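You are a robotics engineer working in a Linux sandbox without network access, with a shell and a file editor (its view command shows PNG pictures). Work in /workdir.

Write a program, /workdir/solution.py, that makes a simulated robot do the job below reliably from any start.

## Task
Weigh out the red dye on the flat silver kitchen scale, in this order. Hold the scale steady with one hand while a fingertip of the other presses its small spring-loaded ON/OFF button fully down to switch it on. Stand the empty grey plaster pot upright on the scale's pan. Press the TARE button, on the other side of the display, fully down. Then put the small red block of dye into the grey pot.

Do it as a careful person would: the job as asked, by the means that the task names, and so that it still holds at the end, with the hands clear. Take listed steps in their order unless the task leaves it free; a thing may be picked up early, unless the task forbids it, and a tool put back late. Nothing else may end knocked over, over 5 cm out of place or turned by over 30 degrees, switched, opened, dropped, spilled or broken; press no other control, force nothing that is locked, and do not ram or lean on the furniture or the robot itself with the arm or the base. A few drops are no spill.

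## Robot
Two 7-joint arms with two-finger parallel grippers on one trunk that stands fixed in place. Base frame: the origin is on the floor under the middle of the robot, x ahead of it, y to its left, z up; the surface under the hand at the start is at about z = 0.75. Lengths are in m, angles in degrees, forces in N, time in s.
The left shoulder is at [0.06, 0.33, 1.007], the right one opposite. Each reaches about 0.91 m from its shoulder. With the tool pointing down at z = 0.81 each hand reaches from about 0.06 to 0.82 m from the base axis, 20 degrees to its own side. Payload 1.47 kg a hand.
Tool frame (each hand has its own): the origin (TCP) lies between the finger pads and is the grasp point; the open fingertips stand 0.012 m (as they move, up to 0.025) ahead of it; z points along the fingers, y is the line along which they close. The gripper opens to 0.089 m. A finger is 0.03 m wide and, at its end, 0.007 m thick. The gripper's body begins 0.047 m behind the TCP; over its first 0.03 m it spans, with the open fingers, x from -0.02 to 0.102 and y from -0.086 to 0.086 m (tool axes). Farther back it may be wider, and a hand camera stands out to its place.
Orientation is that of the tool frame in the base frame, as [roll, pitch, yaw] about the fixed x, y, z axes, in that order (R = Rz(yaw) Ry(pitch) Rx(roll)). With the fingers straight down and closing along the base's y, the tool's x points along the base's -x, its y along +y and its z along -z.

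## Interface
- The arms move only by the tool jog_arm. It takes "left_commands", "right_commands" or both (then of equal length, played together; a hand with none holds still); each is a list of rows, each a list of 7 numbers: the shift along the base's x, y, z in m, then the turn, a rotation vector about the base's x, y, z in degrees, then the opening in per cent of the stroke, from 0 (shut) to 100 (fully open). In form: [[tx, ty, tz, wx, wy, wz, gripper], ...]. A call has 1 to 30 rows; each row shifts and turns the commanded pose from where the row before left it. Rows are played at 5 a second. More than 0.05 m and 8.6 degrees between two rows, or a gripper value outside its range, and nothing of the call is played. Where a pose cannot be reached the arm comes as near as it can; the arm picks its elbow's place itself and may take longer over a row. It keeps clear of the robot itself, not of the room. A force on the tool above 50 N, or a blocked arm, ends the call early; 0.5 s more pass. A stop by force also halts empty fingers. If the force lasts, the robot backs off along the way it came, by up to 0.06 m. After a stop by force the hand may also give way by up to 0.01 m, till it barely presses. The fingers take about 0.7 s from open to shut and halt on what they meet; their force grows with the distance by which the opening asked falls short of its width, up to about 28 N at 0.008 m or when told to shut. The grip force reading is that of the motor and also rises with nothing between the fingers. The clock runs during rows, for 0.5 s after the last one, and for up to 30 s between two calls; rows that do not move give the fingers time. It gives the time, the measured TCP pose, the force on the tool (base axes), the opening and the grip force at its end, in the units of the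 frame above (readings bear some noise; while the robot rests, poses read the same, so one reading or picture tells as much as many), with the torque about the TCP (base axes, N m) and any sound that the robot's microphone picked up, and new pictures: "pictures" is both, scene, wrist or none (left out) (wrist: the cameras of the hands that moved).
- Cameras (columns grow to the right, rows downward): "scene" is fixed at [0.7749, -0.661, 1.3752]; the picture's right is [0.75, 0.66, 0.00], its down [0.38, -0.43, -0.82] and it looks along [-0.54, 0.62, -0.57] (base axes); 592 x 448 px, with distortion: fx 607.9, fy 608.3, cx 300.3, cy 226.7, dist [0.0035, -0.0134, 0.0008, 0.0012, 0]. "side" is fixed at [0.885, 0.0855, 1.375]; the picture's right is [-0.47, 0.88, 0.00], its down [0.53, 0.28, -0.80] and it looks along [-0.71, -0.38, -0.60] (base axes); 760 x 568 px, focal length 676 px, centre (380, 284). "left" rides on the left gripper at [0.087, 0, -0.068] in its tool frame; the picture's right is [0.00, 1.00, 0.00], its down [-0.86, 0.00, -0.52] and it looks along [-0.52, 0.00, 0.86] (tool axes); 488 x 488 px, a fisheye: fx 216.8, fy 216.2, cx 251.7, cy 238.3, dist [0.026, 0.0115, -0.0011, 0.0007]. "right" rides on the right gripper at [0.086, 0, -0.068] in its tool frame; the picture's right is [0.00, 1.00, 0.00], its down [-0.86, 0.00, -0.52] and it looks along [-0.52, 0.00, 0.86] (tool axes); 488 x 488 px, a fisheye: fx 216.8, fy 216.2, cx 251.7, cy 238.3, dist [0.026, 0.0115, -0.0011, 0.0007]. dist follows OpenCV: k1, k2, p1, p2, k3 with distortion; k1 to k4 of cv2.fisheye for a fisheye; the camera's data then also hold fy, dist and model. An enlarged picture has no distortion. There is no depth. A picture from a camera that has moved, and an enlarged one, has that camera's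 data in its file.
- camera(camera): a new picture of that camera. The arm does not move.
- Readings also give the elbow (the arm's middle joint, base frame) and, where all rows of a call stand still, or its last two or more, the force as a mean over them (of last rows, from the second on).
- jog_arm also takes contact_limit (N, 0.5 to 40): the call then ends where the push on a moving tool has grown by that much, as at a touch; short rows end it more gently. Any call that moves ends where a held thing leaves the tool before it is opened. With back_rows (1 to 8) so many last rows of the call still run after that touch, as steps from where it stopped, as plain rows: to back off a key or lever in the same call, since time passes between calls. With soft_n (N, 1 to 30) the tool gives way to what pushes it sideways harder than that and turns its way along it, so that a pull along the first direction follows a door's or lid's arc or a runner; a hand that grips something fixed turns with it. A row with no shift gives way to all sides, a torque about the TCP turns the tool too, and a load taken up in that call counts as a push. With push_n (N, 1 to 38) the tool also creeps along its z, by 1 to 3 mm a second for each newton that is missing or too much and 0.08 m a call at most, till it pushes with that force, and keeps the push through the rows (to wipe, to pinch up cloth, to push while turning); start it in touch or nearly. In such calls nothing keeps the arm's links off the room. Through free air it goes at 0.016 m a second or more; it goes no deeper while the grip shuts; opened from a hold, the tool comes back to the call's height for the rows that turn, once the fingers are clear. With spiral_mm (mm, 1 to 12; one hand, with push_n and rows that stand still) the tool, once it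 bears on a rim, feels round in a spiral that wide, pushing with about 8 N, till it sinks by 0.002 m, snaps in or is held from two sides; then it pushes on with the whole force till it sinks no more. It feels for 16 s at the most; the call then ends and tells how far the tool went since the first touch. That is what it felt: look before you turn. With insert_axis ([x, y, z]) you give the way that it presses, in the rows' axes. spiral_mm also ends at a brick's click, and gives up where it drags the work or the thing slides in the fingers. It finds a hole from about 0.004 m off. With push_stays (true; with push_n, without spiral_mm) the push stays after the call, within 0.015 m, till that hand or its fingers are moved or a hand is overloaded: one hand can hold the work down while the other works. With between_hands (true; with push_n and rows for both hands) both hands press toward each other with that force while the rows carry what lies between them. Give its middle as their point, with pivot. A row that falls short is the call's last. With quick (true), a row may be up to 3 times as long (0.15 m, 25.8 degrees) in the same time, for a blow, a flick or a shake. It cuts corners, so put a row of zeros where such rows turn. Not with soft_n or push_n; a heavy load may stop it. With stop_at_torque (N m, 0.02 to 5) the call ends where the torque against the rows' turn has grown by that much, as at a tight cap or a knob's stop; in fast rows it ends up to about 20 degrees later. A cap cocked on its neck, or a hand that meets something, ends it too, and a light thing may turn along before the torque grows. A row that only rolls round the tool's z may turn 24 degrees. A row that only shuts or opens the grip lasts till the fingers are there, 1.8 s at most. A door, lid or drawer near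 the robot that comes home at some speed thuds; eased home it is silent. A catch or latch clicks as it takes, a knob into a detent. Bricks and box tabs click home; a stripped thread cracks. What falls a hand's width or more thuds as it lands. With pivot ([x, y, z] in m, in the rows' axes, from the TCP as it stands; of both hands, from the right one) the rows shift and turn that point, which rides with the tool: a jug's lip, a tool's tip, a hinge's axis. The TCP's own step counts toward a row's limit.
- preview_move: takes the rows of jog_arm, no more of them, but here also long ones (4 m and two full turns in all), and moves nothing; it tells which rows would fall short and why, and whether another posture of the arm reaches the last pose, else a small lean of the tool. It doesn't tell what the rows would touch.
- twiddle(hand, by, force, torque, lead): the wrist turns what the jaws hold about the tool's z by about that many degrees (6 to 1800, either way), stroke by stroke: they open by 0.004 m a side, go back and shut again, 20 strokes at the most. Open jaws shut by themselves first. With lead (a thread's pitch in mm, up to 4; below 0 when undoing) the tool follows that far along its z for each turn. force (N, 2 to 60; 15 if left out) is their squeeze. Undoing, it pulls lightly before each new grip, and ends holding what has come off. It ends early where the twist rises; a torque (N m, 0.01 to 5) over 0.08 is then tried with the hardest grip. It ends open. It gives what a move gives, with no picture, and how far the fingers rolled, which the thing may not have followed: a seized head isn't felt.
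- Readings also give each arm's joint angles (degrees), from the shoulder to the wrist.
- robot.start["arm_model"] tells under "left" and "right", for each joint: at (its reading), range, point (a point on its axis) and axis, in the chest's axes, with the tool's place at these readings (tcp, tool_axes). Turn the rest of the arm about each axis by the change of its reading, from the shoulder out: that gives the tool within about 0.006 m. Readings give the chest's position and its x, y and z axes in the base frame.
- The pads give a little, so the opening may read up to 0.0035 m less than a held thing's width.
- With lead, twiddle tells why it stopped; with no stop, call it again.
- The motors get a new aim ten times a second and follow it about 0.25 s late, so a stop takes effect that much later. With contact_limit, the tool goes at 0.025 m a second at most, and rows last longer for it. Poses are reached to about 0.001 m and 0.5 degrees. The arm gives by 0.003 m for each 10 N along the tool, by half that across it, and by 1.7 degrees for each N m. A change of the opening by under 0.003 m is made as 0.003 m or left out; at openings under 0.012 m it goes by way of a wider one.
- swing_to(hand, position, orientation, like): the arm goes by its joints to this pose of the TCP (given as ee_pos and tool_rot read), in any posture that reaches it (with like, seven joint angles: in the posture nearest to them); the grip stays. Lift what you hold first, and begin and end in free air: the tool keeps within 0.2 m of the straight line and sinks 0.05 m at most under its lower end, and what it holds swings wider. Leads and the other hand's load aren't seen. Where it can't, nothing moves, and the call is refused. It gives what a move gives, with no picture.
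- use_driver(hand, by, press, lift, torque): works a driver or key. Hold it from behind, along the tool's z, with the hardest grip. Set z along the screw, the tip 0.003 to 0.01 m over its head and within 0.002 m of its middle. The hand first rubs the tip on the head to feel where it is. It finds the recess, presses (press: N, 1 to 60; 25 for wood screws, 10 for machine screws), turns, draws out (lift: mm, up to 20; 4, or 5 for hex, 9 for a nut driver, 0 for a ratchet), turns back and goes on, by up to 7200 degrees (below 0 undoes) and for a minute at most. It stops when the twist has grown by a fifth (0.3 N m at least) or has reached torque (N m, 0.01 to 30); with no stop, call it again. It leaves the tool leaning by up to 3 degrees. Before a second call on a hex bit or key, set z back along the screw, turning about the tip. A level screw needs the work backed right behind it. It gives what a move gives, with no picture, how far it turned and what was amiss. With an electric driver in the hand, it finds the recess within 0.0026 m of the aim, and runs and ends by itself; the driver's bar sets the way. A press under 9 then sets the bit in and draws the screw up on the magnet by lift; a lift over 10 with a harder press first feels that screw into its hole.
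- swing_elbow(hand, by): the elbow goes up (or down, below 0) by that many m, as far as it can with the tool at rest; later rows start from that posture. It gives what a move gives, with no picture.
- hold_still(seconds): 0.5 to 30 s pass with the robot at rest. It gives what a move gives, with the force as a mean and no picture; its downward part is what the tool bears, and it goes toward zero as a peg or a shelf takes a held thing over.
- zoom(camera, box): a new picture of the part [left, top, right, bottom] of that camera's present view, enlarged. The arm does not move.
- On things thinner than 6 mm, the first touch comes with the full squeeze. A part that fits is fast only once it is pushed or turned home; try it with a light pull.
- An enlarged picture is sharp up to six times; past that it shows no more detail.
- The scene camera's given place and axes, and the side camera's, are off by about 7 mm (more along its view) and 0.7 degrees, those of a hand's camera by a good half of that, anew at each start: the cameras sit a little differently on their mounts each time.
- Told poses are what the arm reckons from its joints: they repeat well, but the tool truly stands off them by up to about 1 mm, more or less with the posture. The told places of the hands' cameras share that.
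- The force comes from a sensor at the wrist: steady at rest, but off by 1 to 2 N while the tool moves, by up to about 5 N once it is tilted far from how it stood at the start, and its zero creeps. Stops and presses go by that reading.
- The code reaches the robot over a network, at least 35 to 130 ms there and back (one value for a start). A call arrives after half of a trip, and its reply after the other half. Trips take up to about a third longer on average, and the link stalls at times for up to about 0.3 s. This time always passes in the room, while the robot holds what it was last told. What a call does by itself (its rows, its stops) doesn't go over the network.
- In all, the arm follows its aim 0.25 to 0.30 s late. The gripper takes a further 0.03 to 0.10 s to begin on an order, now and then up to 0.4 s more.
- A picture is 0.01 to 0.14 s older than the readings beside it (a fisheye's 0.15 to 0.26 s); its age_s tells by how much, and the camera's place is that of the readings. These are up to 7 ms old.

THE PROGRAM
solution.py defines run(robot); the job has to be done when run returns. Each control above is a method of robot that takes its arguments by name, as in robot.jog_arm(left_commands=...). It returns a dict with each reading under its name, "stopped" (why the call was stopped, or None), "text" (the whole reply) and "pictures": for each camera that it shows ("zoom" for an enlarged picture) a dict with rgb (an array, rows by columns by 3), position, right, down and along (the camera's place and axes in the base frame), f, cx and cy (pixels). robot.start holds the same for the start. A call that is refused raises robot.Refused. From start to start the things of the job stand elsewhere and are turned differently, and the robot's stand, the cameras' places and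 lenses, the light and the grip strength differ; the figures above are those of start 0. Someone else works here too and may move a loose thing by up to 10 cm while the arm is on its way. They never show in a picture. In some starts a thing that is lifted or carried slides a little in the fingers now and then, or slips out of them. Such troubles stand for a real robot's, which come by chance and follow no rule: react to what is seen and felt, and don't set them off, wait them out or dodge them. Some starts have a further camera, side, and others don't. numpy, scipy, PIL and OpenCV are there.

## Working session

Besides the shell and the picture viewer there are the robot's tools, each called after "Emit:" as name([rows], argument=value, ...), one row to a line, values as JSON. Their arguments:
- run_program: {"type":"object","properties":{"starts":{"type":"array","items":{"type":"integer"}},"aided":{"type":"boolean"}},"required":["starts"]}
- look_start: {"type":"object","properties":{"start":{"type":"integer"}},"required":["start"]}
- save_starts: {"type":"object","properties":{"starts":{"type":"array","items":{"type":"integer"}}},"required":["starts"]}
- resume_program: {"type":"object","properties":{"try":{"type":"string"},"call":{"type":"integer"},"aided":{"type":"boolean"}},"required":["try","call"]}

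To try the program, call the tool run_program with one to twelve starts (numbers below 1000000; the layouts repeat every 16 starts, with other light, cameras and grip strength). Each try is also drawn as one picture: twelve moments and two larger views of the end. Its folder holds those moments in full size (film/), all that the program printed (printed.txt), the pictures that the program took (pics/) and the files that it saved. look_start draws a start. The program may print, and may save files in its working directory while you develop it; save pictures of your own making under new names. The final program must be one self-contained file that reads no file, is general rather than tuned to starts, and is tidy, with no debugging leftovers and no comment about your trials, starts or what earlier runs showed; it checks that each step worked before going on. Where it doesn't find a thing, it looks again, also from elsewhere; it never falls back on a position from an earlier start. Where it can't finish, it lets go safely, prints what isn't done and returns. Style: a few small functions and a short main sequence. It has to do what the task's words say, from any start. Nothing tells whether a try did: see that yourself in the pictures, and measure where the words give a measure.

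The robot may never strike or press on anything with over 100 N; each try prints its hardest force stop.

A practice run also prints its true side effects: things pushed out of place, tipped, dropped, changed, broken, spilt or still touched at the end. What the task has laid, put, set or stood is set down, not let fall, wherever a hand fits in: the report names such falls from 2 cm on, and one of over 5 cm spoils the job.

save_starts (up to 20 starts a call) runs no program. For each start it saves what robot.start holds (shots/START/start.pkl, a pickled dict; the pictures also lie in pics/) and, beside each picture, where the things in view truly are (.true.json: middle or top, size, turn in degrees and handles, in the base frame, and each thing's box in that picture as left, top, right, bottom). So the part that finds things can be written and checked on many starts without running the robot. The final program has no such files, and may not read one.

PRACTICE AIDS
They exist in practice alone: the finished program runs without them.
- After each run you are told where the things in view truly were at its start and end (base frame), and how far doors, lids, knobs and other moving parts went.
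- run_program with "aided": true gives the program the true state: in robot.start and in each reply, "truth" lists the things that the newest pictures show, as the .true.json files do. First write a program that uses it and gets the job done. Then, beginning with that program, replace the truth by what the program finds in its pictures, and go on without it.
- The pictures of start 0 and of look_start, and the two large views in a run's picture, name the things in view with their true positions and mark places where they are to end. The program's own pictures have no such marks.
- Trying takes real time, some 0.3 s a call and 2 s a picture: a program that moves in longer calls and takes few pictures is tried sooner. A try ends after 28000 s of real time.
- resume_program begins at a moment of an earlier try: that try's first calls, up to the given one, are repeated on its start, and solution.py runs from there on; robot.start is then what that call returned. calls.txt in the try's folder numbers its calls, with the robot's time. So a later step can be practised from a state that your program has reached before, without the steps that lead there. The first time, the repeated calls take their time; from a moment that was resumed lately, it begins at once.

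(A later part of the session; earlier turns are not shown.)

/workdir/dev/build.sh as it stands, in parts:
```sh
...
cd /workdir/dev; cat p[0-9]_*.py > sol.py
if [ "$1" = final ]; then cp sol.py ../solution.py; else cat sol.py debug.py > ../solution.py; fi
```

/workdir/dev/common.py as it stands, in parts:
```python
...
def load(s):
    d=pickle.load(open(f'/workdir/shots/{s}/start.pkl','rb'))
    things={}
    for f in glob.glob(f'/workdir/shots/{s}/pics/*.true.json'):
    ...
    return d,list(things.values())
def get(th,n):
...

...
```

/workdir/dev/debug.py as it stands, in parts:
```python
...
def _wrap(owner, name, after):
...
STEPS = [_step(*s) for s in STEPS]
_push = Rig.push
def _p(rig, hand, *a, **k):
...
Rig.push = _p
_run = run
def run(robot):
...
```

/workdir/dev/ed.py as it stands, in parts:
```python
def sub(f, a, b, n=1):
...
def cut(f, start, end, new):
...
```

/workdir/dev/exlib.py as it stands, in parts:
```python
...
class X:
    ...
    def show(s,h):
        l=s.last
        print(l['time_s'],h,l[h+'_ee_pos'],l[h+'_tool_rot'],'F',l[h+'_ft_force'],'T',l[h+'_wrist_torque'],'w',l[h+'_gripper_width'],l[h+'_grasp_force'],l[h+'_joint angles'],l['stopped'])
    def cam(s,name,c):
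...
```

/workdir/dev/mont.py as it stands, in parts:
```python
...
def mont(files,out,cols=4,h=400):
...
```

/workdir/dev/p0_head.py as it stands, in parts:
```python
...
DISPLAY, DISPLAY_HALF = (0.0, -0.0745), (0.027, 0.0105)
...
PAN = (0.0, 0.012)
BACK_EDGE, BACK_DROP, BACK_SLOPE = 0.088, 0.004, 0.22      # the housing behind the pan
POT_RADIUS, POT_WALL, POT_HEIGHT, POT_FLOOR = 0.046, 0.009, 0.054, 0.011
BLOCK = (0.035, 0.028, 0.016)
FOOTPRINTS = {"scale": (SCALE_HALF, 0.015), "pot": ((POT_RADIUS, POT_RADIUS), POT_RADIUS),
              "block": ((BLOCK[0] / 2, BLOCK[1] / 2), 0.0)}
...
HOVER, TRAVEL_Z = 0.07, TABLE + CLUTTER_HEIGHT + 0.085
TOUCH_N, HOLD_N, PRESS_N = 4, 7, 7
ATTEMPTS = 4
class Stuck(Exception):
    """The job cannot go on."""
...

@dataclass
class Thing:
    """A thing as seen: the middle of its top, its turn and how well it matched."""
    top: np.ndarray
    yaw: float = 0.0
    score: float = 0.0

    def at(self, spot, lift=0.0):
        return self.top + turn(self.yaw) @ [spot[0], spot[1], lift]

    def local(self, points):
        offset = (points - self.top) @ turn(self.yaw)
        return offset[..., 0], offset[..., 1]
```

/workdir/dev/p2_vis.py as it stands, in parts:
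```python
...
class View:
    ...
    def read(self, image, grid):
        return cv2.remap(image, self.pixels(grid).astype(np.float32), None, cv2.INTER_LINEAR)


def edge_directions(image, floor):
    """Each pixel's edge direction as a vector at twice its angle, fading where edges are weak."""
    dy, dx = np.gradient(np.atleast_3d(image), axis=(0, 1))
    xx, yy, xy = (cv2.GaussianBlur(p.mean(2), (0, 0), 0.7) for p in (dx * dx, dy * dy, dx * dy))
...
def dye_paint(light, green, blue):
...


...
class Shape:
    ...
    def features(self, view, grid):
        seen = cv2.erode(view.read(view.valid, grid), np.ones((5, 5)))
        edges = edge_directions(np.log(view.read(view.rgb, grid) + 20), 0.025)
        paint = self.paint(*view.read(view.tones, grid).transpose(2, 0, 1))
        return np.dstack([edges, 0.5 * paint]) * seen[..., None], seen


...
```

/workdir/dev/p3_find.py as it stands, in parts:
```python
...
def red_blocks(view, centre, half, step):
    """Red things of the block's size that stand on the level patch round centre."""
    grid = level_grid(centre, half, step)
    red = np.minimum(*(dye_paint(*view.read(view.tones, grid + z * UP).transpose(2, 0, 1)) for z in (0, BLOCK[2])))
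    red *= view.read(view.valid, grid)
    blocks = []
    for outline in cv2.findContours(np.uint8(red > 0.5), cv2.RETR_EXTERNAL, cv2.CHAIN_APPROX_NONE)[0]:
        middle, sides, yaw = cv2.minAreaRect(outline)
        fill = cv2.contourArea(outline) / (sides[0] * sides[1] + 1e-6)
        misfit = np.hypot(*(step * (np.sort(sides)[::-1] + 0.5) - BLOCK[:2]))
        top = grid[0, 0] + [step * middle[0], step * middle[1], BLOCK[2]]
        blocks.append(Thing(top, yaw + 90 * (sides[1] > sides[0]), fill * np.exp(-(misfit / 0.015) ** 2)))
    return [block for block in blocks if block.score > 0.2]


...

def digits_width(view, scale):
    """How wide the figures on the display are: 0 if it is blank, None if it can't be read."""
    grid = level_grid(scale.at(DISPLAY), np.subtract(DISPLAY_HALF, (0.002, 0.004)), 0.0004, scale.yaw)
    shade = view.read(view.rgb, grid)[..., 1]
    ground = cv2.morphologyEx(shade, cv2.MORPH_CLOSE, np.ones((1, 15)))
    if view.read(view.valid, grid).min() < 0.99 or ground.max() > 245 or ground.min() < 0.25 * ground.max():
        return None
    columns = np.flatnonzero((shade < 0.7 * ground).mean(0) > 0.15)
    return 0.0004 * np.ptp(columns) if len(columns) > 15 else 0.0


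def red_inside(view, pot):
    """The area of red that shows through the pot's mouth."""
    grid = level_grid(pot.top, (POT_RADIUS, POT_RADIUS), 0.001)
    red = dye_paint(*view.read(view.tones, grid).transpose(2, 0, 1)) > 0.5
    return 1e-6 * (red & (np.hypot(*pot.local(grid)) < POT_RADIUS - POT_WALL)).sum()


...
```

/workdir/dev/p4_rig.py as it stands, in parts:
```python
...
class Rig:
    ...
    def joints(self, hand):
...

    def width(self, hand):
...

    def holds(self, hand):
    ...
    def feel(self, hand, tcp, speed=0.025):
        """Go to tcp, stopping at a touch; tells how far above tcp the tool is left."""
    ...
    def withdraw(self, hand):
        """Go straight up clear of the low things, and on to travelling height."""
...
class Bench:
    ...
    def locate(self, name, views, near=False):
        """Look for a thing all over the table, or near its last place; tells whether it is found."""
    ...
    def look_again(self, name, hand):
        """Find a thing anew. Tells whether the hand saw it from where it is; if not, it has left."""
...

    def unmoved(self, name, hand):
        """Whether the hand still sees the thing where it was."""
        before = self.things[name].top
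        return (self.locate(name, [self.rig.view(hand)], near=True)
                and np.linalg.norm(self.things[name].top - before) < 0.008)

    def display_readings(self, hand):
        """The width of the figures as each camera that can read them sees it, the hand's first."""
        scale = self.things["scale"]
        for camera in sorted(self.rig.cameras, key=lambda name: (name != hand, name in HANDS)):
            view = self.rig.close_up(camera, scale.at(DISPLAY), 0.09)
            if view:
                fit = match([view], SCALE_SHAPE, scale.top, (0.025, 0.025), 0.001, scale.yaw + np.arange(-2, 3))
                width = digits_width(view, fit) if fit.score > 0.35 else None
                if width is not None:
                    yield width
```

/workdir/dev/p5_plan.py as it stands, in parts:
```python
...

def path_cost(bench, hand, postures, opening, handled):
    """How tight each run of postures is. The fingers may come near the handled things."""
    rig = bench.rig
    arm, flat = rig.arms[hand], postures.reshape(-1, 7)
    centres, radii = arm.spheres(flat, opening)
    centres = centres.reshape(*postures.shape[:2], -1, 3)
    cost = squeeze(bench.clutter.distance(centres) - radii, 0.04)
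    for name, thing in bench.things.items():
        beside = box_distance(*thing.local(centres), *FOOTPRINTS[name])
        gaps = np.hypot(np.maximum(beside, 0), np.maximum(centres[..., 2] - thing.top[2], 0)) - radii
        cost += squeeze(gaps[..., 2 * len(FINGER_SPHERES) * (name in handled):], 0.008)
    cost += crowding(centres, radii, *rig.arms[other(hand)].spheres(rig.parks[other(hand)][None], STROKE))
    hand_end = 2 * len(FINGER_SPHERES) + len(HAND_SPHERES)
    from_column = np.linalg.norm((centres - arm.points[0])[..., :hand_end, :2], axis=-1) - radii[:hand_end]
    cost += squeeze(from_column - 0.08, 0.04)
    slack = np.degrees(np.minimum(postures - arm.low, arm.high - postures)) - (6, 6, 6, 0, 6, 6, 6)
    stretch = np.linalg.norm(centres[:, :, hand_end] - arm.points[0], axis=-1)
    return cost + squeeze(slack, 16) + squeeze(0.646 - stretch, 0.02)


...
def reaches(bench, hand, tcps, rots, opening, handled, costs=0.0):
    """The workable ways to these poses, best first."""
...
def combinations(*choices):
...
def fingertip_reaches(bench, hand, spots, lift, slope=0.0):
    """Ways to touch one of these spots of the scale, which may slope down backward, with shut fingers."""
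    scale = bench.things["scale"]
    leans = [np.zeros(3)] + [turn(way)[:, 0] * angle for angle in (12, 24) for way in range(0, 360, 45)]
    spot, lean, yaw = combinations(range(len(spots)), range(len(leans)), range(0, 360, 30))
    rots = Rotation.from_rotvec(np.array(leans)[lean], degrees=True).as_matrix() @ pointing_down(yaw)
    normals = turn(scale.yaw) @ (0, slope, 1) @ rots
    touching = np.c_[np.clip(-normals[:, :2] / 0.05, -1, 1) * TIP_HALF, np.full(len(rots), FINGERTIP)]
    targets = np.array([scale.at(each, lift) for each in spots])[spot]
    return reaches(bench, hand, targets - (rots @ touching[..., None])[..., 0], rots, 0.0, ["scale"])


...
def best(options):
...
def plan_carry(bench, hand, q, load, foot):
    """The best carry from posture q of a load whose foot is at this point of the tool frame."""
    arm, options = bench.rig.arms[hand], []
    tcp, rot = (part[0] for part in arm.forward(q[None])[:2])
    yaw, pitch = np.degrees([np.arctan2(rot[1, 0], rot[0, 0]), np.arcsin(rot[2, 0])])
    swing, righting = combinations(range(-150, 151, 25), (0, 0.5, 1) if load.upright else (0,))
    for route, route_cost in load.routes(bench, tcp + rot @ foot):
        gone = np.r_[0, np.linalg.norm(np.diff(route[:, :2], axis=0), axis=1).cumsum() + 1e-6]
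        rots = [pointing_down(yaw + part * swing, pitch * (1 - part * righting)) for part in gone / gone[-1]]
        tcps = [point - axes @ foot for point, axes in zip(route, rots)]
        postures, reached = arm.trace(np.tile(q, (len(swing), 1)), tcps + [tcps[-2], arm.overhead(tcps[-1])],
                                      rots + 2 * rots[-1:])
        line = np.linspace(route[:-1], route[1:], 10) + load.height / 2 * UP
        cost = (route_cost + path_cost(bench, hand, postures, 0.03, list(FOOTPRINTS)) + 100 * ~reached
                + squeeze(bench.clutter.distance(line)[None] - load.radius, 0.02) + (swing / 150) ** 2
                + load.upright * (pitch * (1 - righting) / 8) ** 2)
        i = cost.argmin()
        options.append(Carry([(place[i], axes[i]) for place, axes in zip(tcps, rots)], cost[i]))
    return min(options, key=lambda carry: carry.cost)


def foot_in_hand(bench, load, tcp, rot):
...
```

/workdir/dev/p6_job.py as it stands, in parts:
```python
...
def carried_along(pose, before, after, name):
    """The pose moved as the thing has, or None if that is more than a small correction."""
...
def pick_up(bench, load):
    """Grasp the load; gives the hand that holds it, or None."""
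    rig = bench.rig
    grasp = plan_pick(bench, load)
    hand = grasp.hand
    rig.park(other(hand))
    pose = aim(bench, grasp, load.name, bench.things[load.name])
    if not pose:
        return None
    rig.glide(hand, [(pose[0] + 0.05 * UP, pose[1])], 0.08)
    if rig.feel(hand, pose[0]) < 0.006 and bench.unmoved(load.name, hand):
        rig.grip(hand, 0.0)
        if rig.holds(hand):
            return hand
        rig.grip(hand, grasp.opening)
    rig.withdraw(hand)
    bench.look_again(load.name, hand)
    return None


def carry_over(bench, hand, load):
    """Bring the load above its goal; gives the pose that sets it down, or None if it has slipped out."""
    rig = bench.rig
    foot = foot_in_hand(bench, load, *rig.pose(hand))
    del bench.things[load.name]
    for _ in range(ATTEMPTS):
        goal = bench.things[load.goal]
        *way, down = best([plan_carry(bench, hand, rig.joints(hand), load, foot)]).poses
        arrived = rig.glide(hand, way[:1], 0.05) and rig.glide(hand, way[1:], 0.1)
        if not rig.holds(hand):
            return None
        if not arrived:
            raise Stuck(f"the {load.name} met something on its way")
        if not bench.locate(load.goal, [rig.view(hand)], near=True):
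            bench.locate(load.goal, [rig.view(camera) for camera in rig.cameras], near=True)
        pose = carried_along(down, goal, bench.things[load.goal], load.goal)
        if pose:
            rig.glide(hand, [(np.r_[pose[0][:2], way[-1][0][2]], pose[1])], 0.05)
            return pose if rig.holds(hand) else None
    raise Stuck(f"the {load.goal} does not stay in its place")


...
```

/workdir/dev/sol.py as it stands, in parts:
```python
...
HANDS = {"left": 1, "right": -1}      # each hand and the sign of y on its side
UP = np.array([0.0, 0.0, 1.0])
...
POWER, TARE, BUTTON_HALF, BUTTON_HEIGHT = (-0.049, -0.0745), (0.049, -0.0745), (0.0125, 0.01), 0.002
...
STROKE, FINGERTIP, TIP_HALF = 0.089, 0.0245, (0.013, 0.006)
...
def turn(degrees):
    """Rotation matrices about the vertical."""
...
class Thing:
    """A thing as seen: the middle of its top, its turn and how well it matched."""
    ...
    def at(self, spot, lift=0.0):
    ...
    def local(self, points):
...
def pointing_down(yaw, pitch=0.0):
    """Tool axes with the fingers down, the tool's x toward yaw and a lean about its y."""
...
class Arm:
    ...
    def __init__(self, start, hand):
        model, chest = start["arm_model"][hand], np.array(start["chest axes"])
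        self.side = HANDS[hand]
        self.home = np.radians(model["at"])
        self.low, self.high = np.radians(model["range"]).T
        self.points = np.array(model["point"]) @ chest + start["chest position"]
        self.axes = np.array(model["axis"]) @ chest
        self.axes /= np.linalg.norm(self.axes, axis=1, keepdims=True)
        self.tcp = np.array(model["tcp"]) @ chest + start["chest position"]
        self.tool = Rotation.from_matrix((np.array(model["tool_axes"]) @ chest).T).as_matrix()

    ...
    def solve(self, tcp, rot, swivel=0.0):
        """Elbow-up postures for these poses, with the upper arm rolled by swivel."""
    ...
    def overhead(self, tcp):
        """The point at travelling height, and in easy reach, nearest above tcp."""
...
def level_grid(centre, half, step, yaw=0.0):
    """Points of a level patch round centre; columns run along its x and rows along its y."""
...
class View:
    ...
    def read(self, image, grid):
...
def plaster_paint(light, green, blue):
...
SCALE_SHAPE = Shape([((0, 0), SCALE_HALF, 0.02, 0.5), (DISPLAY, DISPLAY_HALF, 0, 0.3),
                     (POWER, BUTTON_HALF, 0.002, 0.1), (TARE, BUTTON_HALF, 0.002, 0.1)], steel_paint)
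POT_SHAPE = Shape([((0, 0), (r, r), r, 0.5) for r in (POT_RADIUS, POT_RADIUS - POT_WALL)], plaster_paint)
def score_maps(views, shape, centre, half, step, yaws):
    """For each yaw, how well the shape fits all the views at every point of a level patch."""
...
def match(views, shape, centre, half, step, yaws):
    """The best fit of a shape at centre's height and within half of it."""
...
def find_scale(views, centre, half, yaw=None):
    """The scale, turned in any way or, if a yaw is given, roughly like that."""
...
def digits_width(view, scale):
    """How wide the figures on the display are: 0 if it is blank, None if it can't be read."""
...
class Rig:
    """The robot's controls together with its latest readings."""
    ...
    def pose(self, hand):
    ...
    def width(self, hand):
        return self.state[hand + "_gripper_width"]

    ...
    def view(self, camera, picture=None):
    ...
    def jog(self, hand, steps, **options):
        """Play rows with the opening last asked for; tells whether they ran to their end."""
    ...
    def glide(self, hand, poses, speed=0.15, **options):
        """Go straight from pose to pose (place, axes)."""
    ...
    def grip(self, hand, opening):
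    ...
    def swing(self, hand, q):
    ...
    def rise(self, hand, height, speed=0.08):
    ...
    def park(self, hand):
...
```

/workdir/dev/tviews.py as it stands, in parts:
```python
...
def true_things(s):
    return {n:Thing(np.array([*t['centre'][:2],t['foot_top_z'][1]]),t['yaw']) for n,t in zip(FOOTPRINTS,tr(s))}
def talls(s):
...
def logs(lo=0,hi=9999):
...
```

View /workdir/dev/a.png

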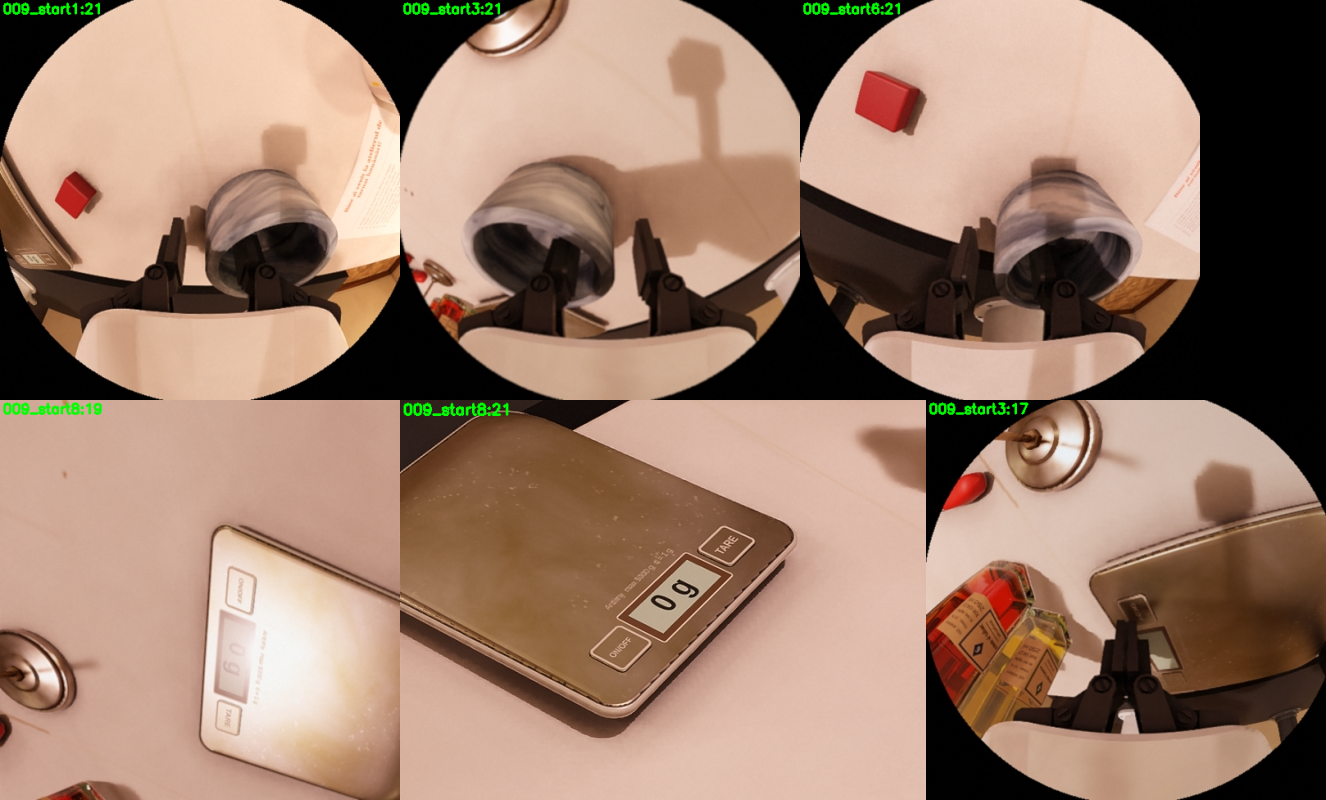

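```bash
cd /workdir/dev; cat > t8.py <<'E'
from tviews import *
import re,sys
for L in logs(int(sys.argv[1]),int(sys.argv[2])):
    txt=open('/workdir/runs/'+L.name+'/log.txt').read(); out=[]
    for i in map(int,re.findall(r'LOWVIEW (\d+)',txt)):
        t=L.L['views'][i]['truth']['kitchen scale']; c=np.array([*t['centre'][:2],0.768])
        f=find_scale([L.view(i)],c,(0.14,0.14),t['yaw']); out.append('%s %.2f y%.0f'%(np.round(1000*(f.top-c)[:2]),f.score,f.yaw-t['yaw']))
    print(L.name,*out)
E
python3 t8.py 9 9
cat > probe.py <<'E'

def run(robot):
    np.set_printoptions(precision=4, suppress=True)
    rig = Rig(robot)
    t = [t for t in robot.start["truth"] if t["name"] == "kitchen scale"][0]
    sc = Thing(np.array([*t["centre"][:2], 0.768]), t["yaw"])
    for h in HANDS: rig.park(h)
    h = "right"; rig.grip(h, 0.0); arm = rig.arms[h]
    def go(way, lean, yaw, first=False):
        rot = Rotation.from_rotvec(turn(sc.yaw + way)[:, 0] * lean, degrees=True).as_matrix() @ pointing_down(sc.yaw + yaw)
        low = np.r_[np.clip(-rot[2, :2] / 0.05, -1, 1) * TIP_HALF, FINGERTIP]
        tcp = sc.at(TARE, BUTTON_HEIGHT) - rot @ low
        if first:
            rig.swing(h, arm.solve(arm.overhead(tcp)[None], rot[None])[0][0])
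        rig.glide(h, [(tcp + 0.02 * UP, rot), (tcp - 0.008 * rot[:, 2], rot)])
        out = []
        for force in (7, 11, 16):
            rig.jog(h, np.zeros((10, 6)), push_n=force, pictures="wrist")
            b = [t["now"] for t in rig.state["truth"] if t["name"] == "tare button"]
            p = rig.pose(h)[0] + rot @ low
            out.append("F %.1f z %.4f %s %s" % (rig.state[h + "_ft_force"][2], p[2], b, rig.state.get("heard")))
        print(way, lean, yaw, np.array(sc.local(p)), *out, sep=" | ")
        rig.rise(h, 0.02)
    go(0, 0, 180, True)
    for way in (0, 90, 180, 45, 225): go(way, 12, 180)
    go(0, 12, 150); go(180, 12, 150); go(90, 24, 150); go(0, 12, 90); go(180, 12, 90)
    rig.park(h)
E
cat sol.py probe.py > ../solution.py
```

```text
009_start1 [20.  0.] 0.36 y2 [2. 3.] 0.79 y1
009_start2 [ 3. -6.] 0.23 y-1 [-48. -28.] 0.40 y-42 [-128.   42.] 0.34 y-13
009_start3 [2. 0.] 0.43 y3 [ 2. -2.] 0.75 y1
009_start5 [ 8. -9.] 0.68 y1 [ 5. -8.] 0.83 y0 [-2.  2.] 0.55 y-1 [2. 0.] 0.48 y0
009_start6 [3. 1.] 0.40 y-2 [ 0. -3.] 0.65 y0
009_start7 [-2. -2.] 0.82 y1 [ 0. -2.] 0.70 y-1 [0. 0.] 0.68 y0
009_start8 [-2. -5.] 0.54 y3 [ 2. -2.] 0.68 y1 [-2.  4.] 0.65 y-1
009_start9 [ 0. -3.] 0.73 y-2 [ 5. -2.] 0.43 y2 [0. 0.] 0.52 y1
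```

Emit:
run_program(starts=[0], aided=true)

```text
start 0: the program ran to its end; ended at 140 s after 62 calls; force stops 0; side effects: none; picture: runs/010_start0/film.png
truly, at the start (base frame, m): kitchen scale middle [0.424, -0.103, 0.759], turned -178.0 degrees; scale power button middle [0.471, -0.027, 0.769], slid to -0.0 (shut 0.0, open 0.001); candle pot middle [0.262, -0.328, 0.777], turned 54.0 degrees; scale pan top [0.424, -0.115, 0.768], turned -178.0 degrees; tare button middle [0.373, -0.03, 0.769], slid to -0.0 (shut 0.0, open 0.001); block of candle dye middle [0.28, -0.082, 0.758], turned -111.0 degrees; cork middle [0.451, 0.214, 0.966], turned -35.0 degrees; cork middle [0.389, 0.219, 0.965], turned -36.0 degrees; oil bottle middle [0.451, 0.214, 0.857], turned -35.0 degrees; note spike middle [0.509, 0.102, 0.865], turned -28.0 degrees; oil bottle middle [0.389, 0.219, 0.856], turned -36.0 degrees; cork middle [0.384, 0.297, 0.963], turned -1.0 degrees; cork middle [0.47, 0.334, 0.968], turned -15.0 degrees; note spike middle [0.661, 0.021, 0.865], turned -34.0 degrees; note spike middle [0.642, 0.109, 0.865], turned -32.0 degrees; confetti paper cup middle [0.468, -0.448, 0.784], turned -39.0 degrees
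truly, at the end (base frame, m): kitchen scale middle [0.424, -0.103, 0.759], turned -178.0 degrees; scale power button middle [0.471, -0.027, 0.769], slid to -0.0 (shut 0.0, open 0.001); candle pot middle [0.262, -0.328, 0.777], turned 54.0 degrees; scale pan top [0.424, -0.115, 0.768], turned -178.0 degrees; tare button middle [0.373, -0.03, 0.769], slid to -0.0 (shut 0.0, open 0.001); block of candle dye middle [0.28, -0.082, 0.758], turned -111.0 degrees; cork middle [0.39, 0.512, 0.963], turned -52.0 degrees; cork middle [0.383, 0.374, 0.964], turned -16.0 degrees; cork middle [0.47, 0.334, 0.968], turned -15.0 degrees; cork middle [0.384, 0.297, 0.963], turned -1.0 degrees; cork middle [0.389, 0.219, 0.965], turned -36.0 degrees; cork middle [0.451, 0.214, 0.966], turned -35.0 degrees; oil bottle middle [0.39, 0.512, 0.855], turned -52.0 degrees; oil bottle middle [0.383, 0.374, 0.856], turned -16.0 degrees; oil bottle middle [0.47, 0.334, 0.858], turned -15.0 degrees; oil bottle middle [0.384, 0.297, 0.855], turned -1.0 degrees
truly, parts that move: scale power button slides from 0 (shut) to 1 (open) mm: -0 at the start, -0 to -0 on the way, -0 at the end; tare button slides from 0 (shut) to 1 (open) mm: -0 at the start, -0 to 1 on the way, -0 at the end
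0 | 0 | 180 | [ 0.048  -0.0736] | F 6.1 z 0.7688 [0.001] click | F 10.8 z 0.7688 [0.001] None | F 15.1 z 0.7688 [0.001] None
0 | 12 | 180 | [ 0.0484 -0.0746] | F 6.6 z 0.7683 [0.0009] click | F 11.2 z 0.7683 [0.001] None | F 17.2 z 0.7682 [0.001] None
90 | 12 | 180 | [ 0.0484 -0.0751] | F 6.0 z 0.7689 [0.001] click | F 10.5 z 0.7689 [0.001] None | F 15.1 z 0.7689 [0.001] None
180 | 12 | 180 | [ 0.0483 -0.0749] | F 7.7 z 0.7684 [0.0009] click | F 10.0 z 0.7684 [0.001] None | F 15.8 z 0.7683 [0.001] None
45 | 12 | 180 | [ 0.0481 -0.0743] | F 5.9 z 0.7687 [0.0008] click | F 10.5 z 0.7686 [0.0009] None | F 15.2 z 0.7685 [0.0009] None
225 | 12 | 180 | [ 0.049 -0.075] | F 7.7 z 0.7685 [0.0008] click | F 10.1 z 0.7684 [0.0009] None | F 15.1 z 0.7683 [0.0009] None
0 | 12 | 150 | [ 0.0481 -0.075 ] | F 6.9 z 0.7685 [0.0008] click | F 11.7 z 0.7684 [0.0009] None | F 16.4 z 0.7683 [0.0009] None
180 | 12 | 150 | [ 0.0484 -0.0743] | F 7.6 z 0.7684 [0.0008] click | F 10.0 z 0.7684 [0.0009] None | F 14.6 z 0.7683 [0.0009] None
90 | 24 | 150 | [ 0.0475 -0.0752] | F 5.6 z 0.7687 [0.0008] click | F 9.1 z 0.7687 [0.0008] None | F 12.8 z 0.7686 [0.0009] None
0 | 12 | 90 | [ 0.0486 -0.0738] | F 7.0 z 0.7691 [0.001] click | F 9.4 z 0.7691 [0.001] None | F 16.7 z 0.7691 [0.001] None
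180 | 12 | 90 | [ 0.0483 -0.0754] | F 6.1 z 0.7691 [0.001] click | F 10.2 z 0.7691 [0.001] None | F 15.0 z 0.7690 [0.001] None
```

```bash
cd /workdir/dev; cat > t9.py <<'E'
from tviews import *
from mont import mont
import sys
T=[];F=[]
for L in logs(int(sys.argv[1]),int(sys.argv[2])):
    for i,v in enumerate(L.L['views']):
        if i<4 or (v['camera'] in HANDS and v['picture'].get('model')!='fisheye') or v['picture']['f']>900: continue
        t=v['truth'].get('candle pot')
        if not t: continue
        V=L.view(i); c=np.array([*t['centre'][:2],t['foot_top_z'][1]])
        m,g=score_maps([V],POT_SHAPE,np.array([0.48,0,c[2]]),(0.33,0.55),0.003,[0]); m=m[0]
        d=np.linalg.norm(g-c,axis=-1)
        for sel,out in ((d<0.02,T),(d>0.06,F)):
            p=g[sel][m[sel].argmax()]; f=match([V],POT_SHAPE,p,(0.008,0.008),0.001,[0])
            gr=level_grid(f.top,(0.07,0.07),0.001); pa=plaster_paint(*V.read(V.tones,gr).transpose(2,0,1))*V.read(V.valid,gr); r=np.linalg.norm(gr-f.top,axis=-1)
            out.append((f.score,pa[r<0.046].mean(),L.name,i,v['camera'],V.read(V.camera['rgb'],gr)[:,:,::-1].copy(),np.linalg.norm(V.camera['position']-f.top)))
F.sort(key=lambda x:-x[0]); T.sort(key=lambda x:x[0])
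print(len(T),np.percentile([t[0] for t in T],[5,10,25,50,75]),np.percentile([t[1] for t in T if t[0]>0.5],[0,5,10,25,50,75]))
ims=[]
for x in F[:24]+[t for t in T if t[0]>0.35][:72:2]:
    im=x[5]; cv2.putText(im,'%.2f p%.2f %s'%(x[0],x[1],x[4][:2]),(2,12),0,0.45,(0,255,0),1); ims.append(im)
mont(ims,'a.png',12,110)
E
time python3 t9.py 7 9
```

```text
362 [0.    0.    0.502 0.938 1.058] [0.106 0.266 0.356 0.638 0.758 0.835]
real	1m8.403s
user	1m2.990s
sys	0m7.754s
```

View /workdir/dev/a.png

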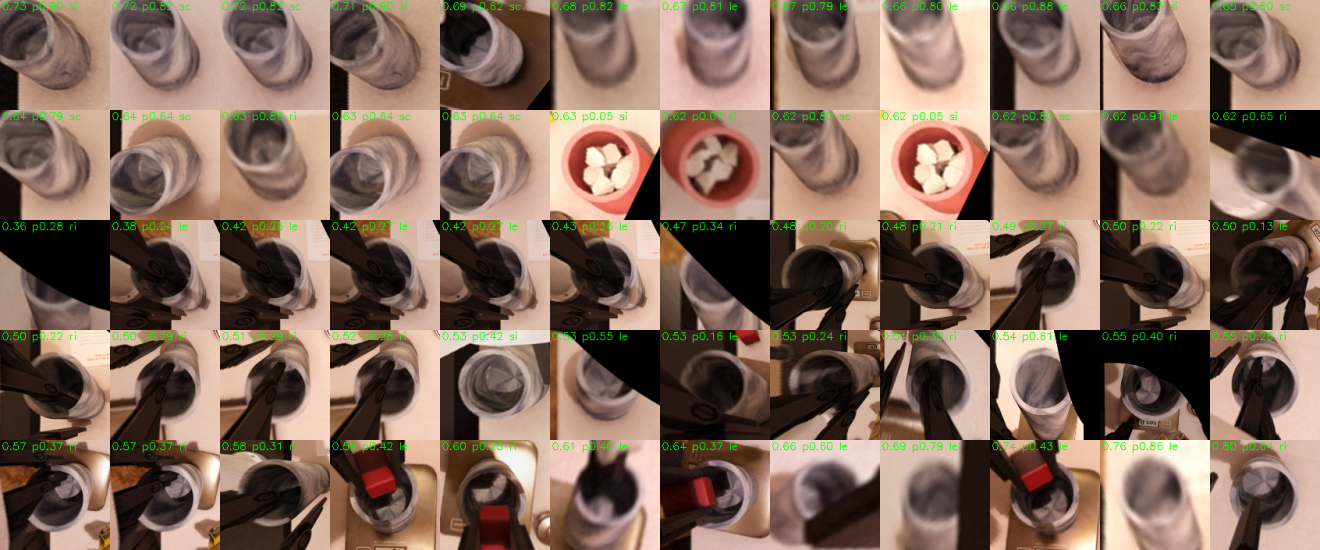

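```bash
cd /workdir/dev; sed -i 's/(d>0.06,F)/((d>0.12)\&(d<0.2),F)/; s/F\[:24\]+\[t for t in T if t\[0\]>0.35\]\[:72:2\]/F[:24]/' t9.py; python3 t9.py 7 9; cp a.png b.png
cat > t10.py <<'E'
from tviews import *
from mont import mont
import sys
ims=[]
for L in logs(int(sys.argv[1]),int(sys.argv[2])):
    for i,v in enumerate(L.L['views']):
        p=v['picture']
        if not ((v['camera'] in HANDS and p.get('model')!='fisheye') or p['f']>900): continue
        t=v['truth']['kitchen scale']; V=L.view(i)
        f=match([V],SCALE_SHAPE,np.array([*t['centre'][:2],0.768]),(0.025,0.025),0.001,t['yaw']+np.arange(-2,3))
        gr=level_grid(f.at(DISPLAY),(0.04,0.02),0.0004,f.yaw)
        im=V.read(p['rgb'],gr)[::-1,:,::-1].copy(); cv2.putText(im,'%s %s'%(digits_width(V,f) and round(digits_width(V,f),4),v['camera'][:2]),(2,12),0,0.45,(0,255,0),1)
        cv2.rectangle(im,(100-67,50-26),(100+67,50+26),(255,0,0),1); ims.append(im)
mont(ims,'a.png',6,108)
E
python3 t10.py 7 9; python3 -c "
import cv2,numpy as np
a,b=cv2.imread('a.png'),cv2.imread('b.png'); w=max(a.shape[1],b.shape[1])
cv2.imwrite('a.png',np.vstack([np.pad(x,((0,0),(0,w-x.shape[1]),(0,0))) for x in (b,a)]))"
```

```text
362 [0.    0.    0.502 0.938 1.058] [0.106 0.266 0.356 0.638 0.758 0.835]
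```

View /workdir/dev/a.png

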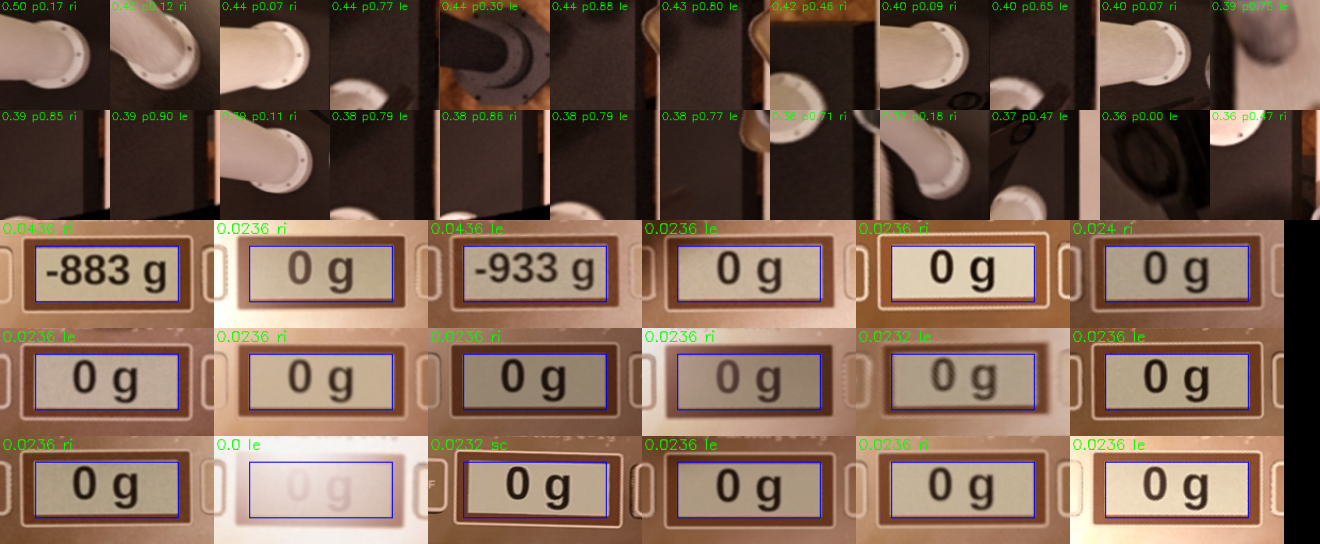

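```bash
cd /workdir/dev; cat > t11.py <<'E'
from tviews import *
import sys
for L in logs(int(sys.argv[1]),int(sys.argv[2])):
    vs=L.L['views']
    for i,v in enumerate(vs):
        h=v['camera']; s=v['state']
        if h in HANDS and 0.005<s[h+'_gripper_width']<0.016:
            s0=vs[i-1]['state']; t=v['truth']['candle pot']
            dF=np.subtract(s[h+'_ft_force'],s0[h+'_ft_force']); dT=np.subtract(s[h+'_wrist_torque'],s0[h+'_wrist_torque'])
            c=np.array([*t['centre'][:2],t['foot_top_z'][1]]); f=match([L.view(i)],POT_SHAPE,np.r_[s[h+'_ee_pos'][:2],c[2]],(0.06,0.06),0.002,[0])
            print(L.name,i,s0[h+'_wrist_torque'],s[h+'_wrist_torque'],dF,'est',np.cross(dT,UP)[:2]/2.5,'true',(c-s[h+'_ee_pos']),t['tilt'],'vis err',(f.top-c)[:2],'%.2f'%f.score)
E
python3 t11.py 7 9
```

```text
007_start0 21 [-0.03, 0.04, 0.0] [0.15, -0.01, 0.0] [ 0.2 -0.7 -2.8] est [-0.02  -0.072] true [-0.026 -0.031  0.008] 0 vis err [ 0.016 -0.001] 0.50
007_start4 19 [-0.02, -0.02, -0.01] [0.06, -0.11, -0.01] [ 0.   0.1 -3. ] est [-0.036 -0.032] true [-0.034 -0.02   0.006] 0 vis err [ 0.002 -0.002] 0.49
009_start2 34 [-0.08, -0.05, 0.01] [-0.18, -0.06, -0.01] [-0.1  0.1 -2.4] est [-0.004  0.04 ] true [0.007 0.038 0.008] 1 vis err [ 0.005 -0.008] 0.57
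009_start2 36 [-0.18, -0.06, -0.01] [-0.18, -0.06, -0.01] [0. 0. 0.] est [0. 0.] true [0.008 0.038 0.009] 1 vis err [ 0.004 -0.008] 0.57
009_start5 25 [-0.02, 0.08, 0.0] [0.09, -0.01, 0.01] [-0.2 -0.2 -2.5] est [-0.036 -0.044] true [-0.026 -0.03   0.008] 0 vis err [0.008 0.002] 0.53
009_start7 22 [-0.05, 0.01, 0.01] [0.05, -0.14, 0.01] [-0.5 -0.2 -2.4] est [-0.06 -0.04] true [-0.026 -0.029  0.008] 1 vis err [ 0.008 -0.001] 0.52
009_start8 33 [-0.01, 0.03, -0.01] [-0.1, -0.01, -0.01] [ 0.4  0.4 -2.6] est [-0.016  0.036] true [-0.035  0.018  0.008] 1 vis err [0.007 0.004] 0.57
009_start9 22 [-0.03, 0.02, 0.0] [0.03, -0.07, 0.0] [ 0.1 -0.1 -2.8] est [-0.036 -0.024] true [-0.035 -0.02   0.007] 0 vis err [ 0.005 -0.   ] 0.50
009_start9 24 [0.03, -0.07, 0.0] [0.03, -0.07, 0.0] [0. 0. 0.] est [0. 0.] true [-0.035 -0.02   0.007] 0 vis err [ 0.005 -0.002] 0.52
```

```bash
cd /workdir/dev; python3 - <<'E'
from ed import *
sub('p0_head.py', '0.046, 0.009, 0.054, 0.011', '0.046, 0.009, 0.054, 0.008')
sub('p0_head.py', 'TOUCH_N, HOLD_N, PRESS_N = 4, 7, 7', 'TOUCH_N, HOLD_N, PRESS_N = 4, 7, 12')
cut('p3_find.py', 'def digits_width', 'def red_inside', '''def pot_is_there(view, pot):
    return match([view], POT_SHAPE, pot.top, (0.014, 0.014), 0.001, [0]).score > 0.28


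def block_is_there(view, block):
    inside = level_grid(block.top - BLOCK[2] / 2 * UP, FOOTPRINTS["block"][0], 0.001, block.yaw)
    return view.likeness(dye_paint, inside).mean() > 0.5


def digits_width(view, scale):
    """How wide the figures on the display are: 0 if it is blank, None if it is hidden or in glare."""
    step = 0.0004
    grid = level_grid(scale.at(DISPLAY), (0.021, 0.018), step, scale.yaw)
    shade = view.read(view.rgb, grid)[..., 1]
    line = np.abs(scale.local(grid)[1][:, 0] - DISPLAY[1]) < 0.006
    ground = cv2.morphologyEx(shade[line], cv2.MORPH_CLOSE, np.ones((1, 15)))
    frame = np.median(shade / np.median(ground, 0), 1).min()
    if view.read(view.valid, grid).min() < 0.99 or frame > 0.7 or ground.min() < 0.25 * ground.max():
        return None
    columns = np.flatnonzero((shade[line] < 0.78 * ground).mean(0) > 0.15)
    return step * np.ptp(columns) if len(columns) > 15 else 0.0


''')
sub('p2_vis.py', '''cv2.INTER_LINEAR)

''', '''cv2.INTER_LINEAR)

    def likeness(self, paint, grid):
        return paint(*self.read(self.tones, grid).transpose(2, 0, 1))

''')
sub('p2_vis.py', '''        paint = self.paint(*view.read(view.tones, grid).transpose(2, 0, 1))
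        return np.dstack([edges, 0.5 * paint]) * seen[..., None], seen''', '''        return np.dstack([edges, 0.5 * view.likeness(self.paint, grid)]) * seen[..., None], seen''')
sub('p3_find.py', '''    red = np.minimum(*(dye_paint(*view.read(view.tones, grid + z * UP).transpose(2, 0, 1)) for z in (0, BLOCK[2])))
''', '''    red = np.minimum(view.likeness(dye_paint, grid), view.likeness(dye_paint, grid + BLOCK[2] * UP))
''')
sub('p3_find.py', 'dye_paint(*view.read(view.tones, grid).transpose(2, 0, 1)) > 0.5', 'view.likeness(dye_paint, grid) > 0.5')
cut('p5_plan.py', '    """Ways to touch one of these spots', '    normals = ', '''    """Ways to touch one of these spots of the scale, which may slope down backward, with shut fingers.
    The hand leans only about an edge of its fingertip, since a mere corner does not bottom a button."""
    scale = bench.things["scale"]
    leans = np.array([(0, 0, 0)] + [(0, angle, 0) for angle in (-24, -16, -8, 8, 16, 24)]
                     + [(angle, 0, 0) for angle in (-22, -12, 12, 22)])
    spot, lean, yaw = combinations(range(len(spots)), range(len(leans)), range(0, 360, 20))
    rots = pointing_down(yaw) @ Rotation.from_rotvec(leans[lean], degrees=True).as_matrix()
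''')
sub('p5_plan.py', '''    return reaches(bench, hand, targets - (rots @ touching[..., None])[..., 0], rots, 0.0, ["scale"])''', '''    tcps = targets - (rots @ touching[..., None])[..., 0]
    return reaches(bench, hand, tcps, rots, 0.0, ["scale"], np.abs(leans[lean, 0]) / 15)''')
cut('p5_plan.py', '@dataclass\nclass Load', '@dataclass\nclass Carry', '''@dataclass
class Load:
    """A thing to carry to a goal."""
    name: str
    goal: str
    height: float
    radius: float
    grasps: object
    routes: object
    is_there: object      # tells from a close view whether it lies between the fingers
    upright: bool         # whether the hand had better stand upright at the goal
    slack: float          # how much wider the fingers open to let go


POT_LOAD = Load("pot", "scale", POT_HEIGHT, 0.05, pot_grasps, pot_routes, pot_is_there, False, 0.02)
BLOCK_LOAD = Load("block", "pot", BLOCK[2], 0.022, block_grasps, block_routes, block_is_there, True, 0.008)


''')
cut('p4_rig.py', '    def unmoved', '    def display_readings', '')
sub('p6_job.py', 'bench.unmoved(load.name, hand)', 'load.is_there(rig.view(hand), bench.things[load.name])')
cut('p6_job.py', 'def carry_over', 'STEPS = ', '''def carry_over(bench, hand, load, foot):
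    """Bring the load above its goal; gives the pose that sets it down, or None if the goal has
    moved or the load has slipped out."""
    rig, goal = bench.rig, bench.things[load.goal]
    *way, down = best([plan_carry(bench, hand, rig.joints(hand), load, foot)]).poses
    arrived = rig.glide(hand, way[:1], 0.05) and rig.glide(hand, way[1:], 0.1)
    if not rig.holds(hand):
        return None
    if not arrived:
        raise Stuck(f"the {load.name} met something on its way")
    if not bench.locate(load.goal, [rig.view(hand)], near=True):
        bench.locate(load.goal, [rig.view(camera) for camera in rig.cameras], near=True)
    pose = carried_along(down, goal, bench.things[load.goal], load.goal)
    if pose:
        rig.glide(hand, [(np.r_[pose[0][:2], way[-1][0][2]], pose[1])], 0.05)
    return pose if rig.holds(hand) else None


def lower(rig, hand, tcp):
    """Go down until the load bears on something; tells whether that is about where it should."""
    if rig.feel(hand, tcp + 0.015 * UP) < 0.003 and rig.holds(hand):
        rig.feel(hand, tcp - 0.01 * UP, 0.01)
    return rig.pose(hand)[0][2] - tcp[2] < 0.025


def let_go(rig, hand, slack):
    if rig.holds(hand):
        rig.grip(hand, rig.width(hand) + slack)
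    rig.rise(hand, 0.05)
    rig.withdraw(hand)


def transfer(bench, load):
    """Pick the load up and set it down at its goal, unless it slips out; gives the hand that had it."""
    rig, hand = bench.rig, pick_up(bench, load)
    if not hand:
        return None
    foot = foot_in_hand(bench, load, *rig.pose(hand))
    for _ in range(ATTEMPTS):
        pose = carry_over(bench, hand, load, foot)
        if (pose and lower(rig, hand, pose[0])) or not rig.holds(hand):
            tcp, rot = rig.pose(hand)
            bench.things[load.name] = Thing(tcp + rot @ foot + load.height * UP)
            let_go(rig, hand, load.slack)
            return hand
    raise Stuck(f"the {load.name} cannot be set down")


def stand_pot(bench):
    hand = transfer(bench, POT_LOAD)
    if not hand:
        return False
    bench.look_again("scale", hand)
    bench.look_again("pot", hand)
    return np.linalg.norm((bench.things["pot"].top - bench.things["scale"].at(PAN))[:2]) < 0.018


def add_dye(bench):
    hand = transfer(bench, BLOCK_LOAD)
    if not hand:
        return False
    bench.look_again("pot", hand)
    if red_inside(bench.rig.view(hand), bench.things["pot"]) > 0.25 * BLOCK[0] * BLOCK[1]:
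        return True
    bench.look_again("block", hand)
    return False


''')
sub('p5_plan.py', '''def path_cost(bench, hand, postures, opening, handled):
    """How tight each run of postures is. The fingers may come near the handled things."""''', '''def path_cost(bench, hand, postures, opening, handled, held=None):
    """How tight each run of postures is. The fingers may come near the handled things."""''')
sub('p5_plan.py', '''    for name, thing in bench.things.items():
        beside''', '''    for name in bench.things.keys() - {held}:
        thing = bench.things[name]
        beside''')
sub('p5_plan.py', '0.03, list(FOOTPRINTS))', '0.03, FOOTPRINTS, load.name)')
cut('debug.py', '_push = Rig.push', '_run = run', '''_wrap(globals(), "pot_is_there", lambda r, dt, v, s: print("THERE pot", v.idx, r, "%.2f" % match([v], POT_SHAPE, s.top, (0.014, 0.014), 0.001, [0]).score))
_wrap(globals(), "block_is_there", lambda r, dt, v, s: print("THERE block", v.idx, r, "%.2f" % v.likeness(dye_paint, level_grid(s.top - BLOCK[2] / 2 * UP, FOOTPRINTS["block"][0], 0.001, s.yaw)).mean()))
POT_LOAD.is_there, BLOCK_LOAD.is_there = pot_is_there, block_is_there
''')
E
./build.sh; python3 t7.py 3 5 8 9 15 2>&1 | cut -c1-170; python3 t10.py 7 9
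```

```text
== 3
   pair right 0.00 lean 0 q [60, 4, 0, 146, 0, 30, 60] left 0.72 lean 16 q [31, 7, 0, 138, -10, 49, -21] 6.3s
   pot right 0.01 lean 0 q [26, 6, 0, 142, 0, 32, 66] 1.7s
   tare right 0.17 lean 0 q [66, 28, 0, 109, 0, 43, 66] 1.5s
   block left 0.03 lean 0 q [70, 15, 0, 133, 0, 32, -7] 0.5s
== 5
   pair right 0.01 lean 0 q [40, 15, 0, 131, 0, 34, 60] left 1.14 lean 16 q [30, 6, 0, 144, -33, 29, -81] 5.4s
   pot right 0.02 lean 0 q [18, -9, 0, 160, 0, 29, 58] 1.5s
   tare left 0.00 lean 0 q [37, -5, 0, 156, 0, 29, 57] 1.4s
   block right 0.03 lean 0 q [47, -4, 0, 159, 0, 25, -14] 0.4s
== 8
   pair left 0.02 lean 0 q [70, -6, 0, 159, 0, 27, 10] right 2.11 lean 16 q [47, 7, 0, 140, -29, 35, 111] 6.2s
   pot STUCK no clear way leads there
   tare left 0.00 lean 0 q [45, 6, 0, 143, 0, 31, 45] 1.4s
   block left 0.61 lean 0 q [71, 27, 0, 114, 0, 39, 52] 0.5s
== 9
   pair right 0.06 lean 0 q [37, 22, 0, 120, 0, 38, 37] left 0.88 lean 16 q [32, 8, 0, 140, -28, 36, -65] 5.7s
   pot right 0.08 lean 0 q [7, -15, 0, 166, 0, 30, 87] 2.3s
   tare left 0.05 lean 0 q [37, -5, 0, 156, 0, 29, -3] 2.0s
   block right 0.04 lean 0 q [31, 12, 0, 138, 0, 30, 122] 0.5s
== 15
   pair right 0.62 lean 8 q [20, 38, 35, 103, -18, 46, 101] left 1.06 lean 16 q [70, -23, -35, 167, -11, 49, -153] 8.3s
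   pot right 0.00 lean 0 q [29, 0, 0, 150, 0, 30, 49] 1.5s
   tare right 0.92 lean 16 q [71, 19, 0, 121, -16, 51, 142] 1.4s
   block right 0.28 lean 8 q [24, -11, 0, 165, -8, 34, -28] 0.4s
[[-18.452 -18.219   0.    110.289  -0.001  87.918  51.547]
 [-18.408 -18.182   0.    110.262   0.001  87.918  51.578]]
```

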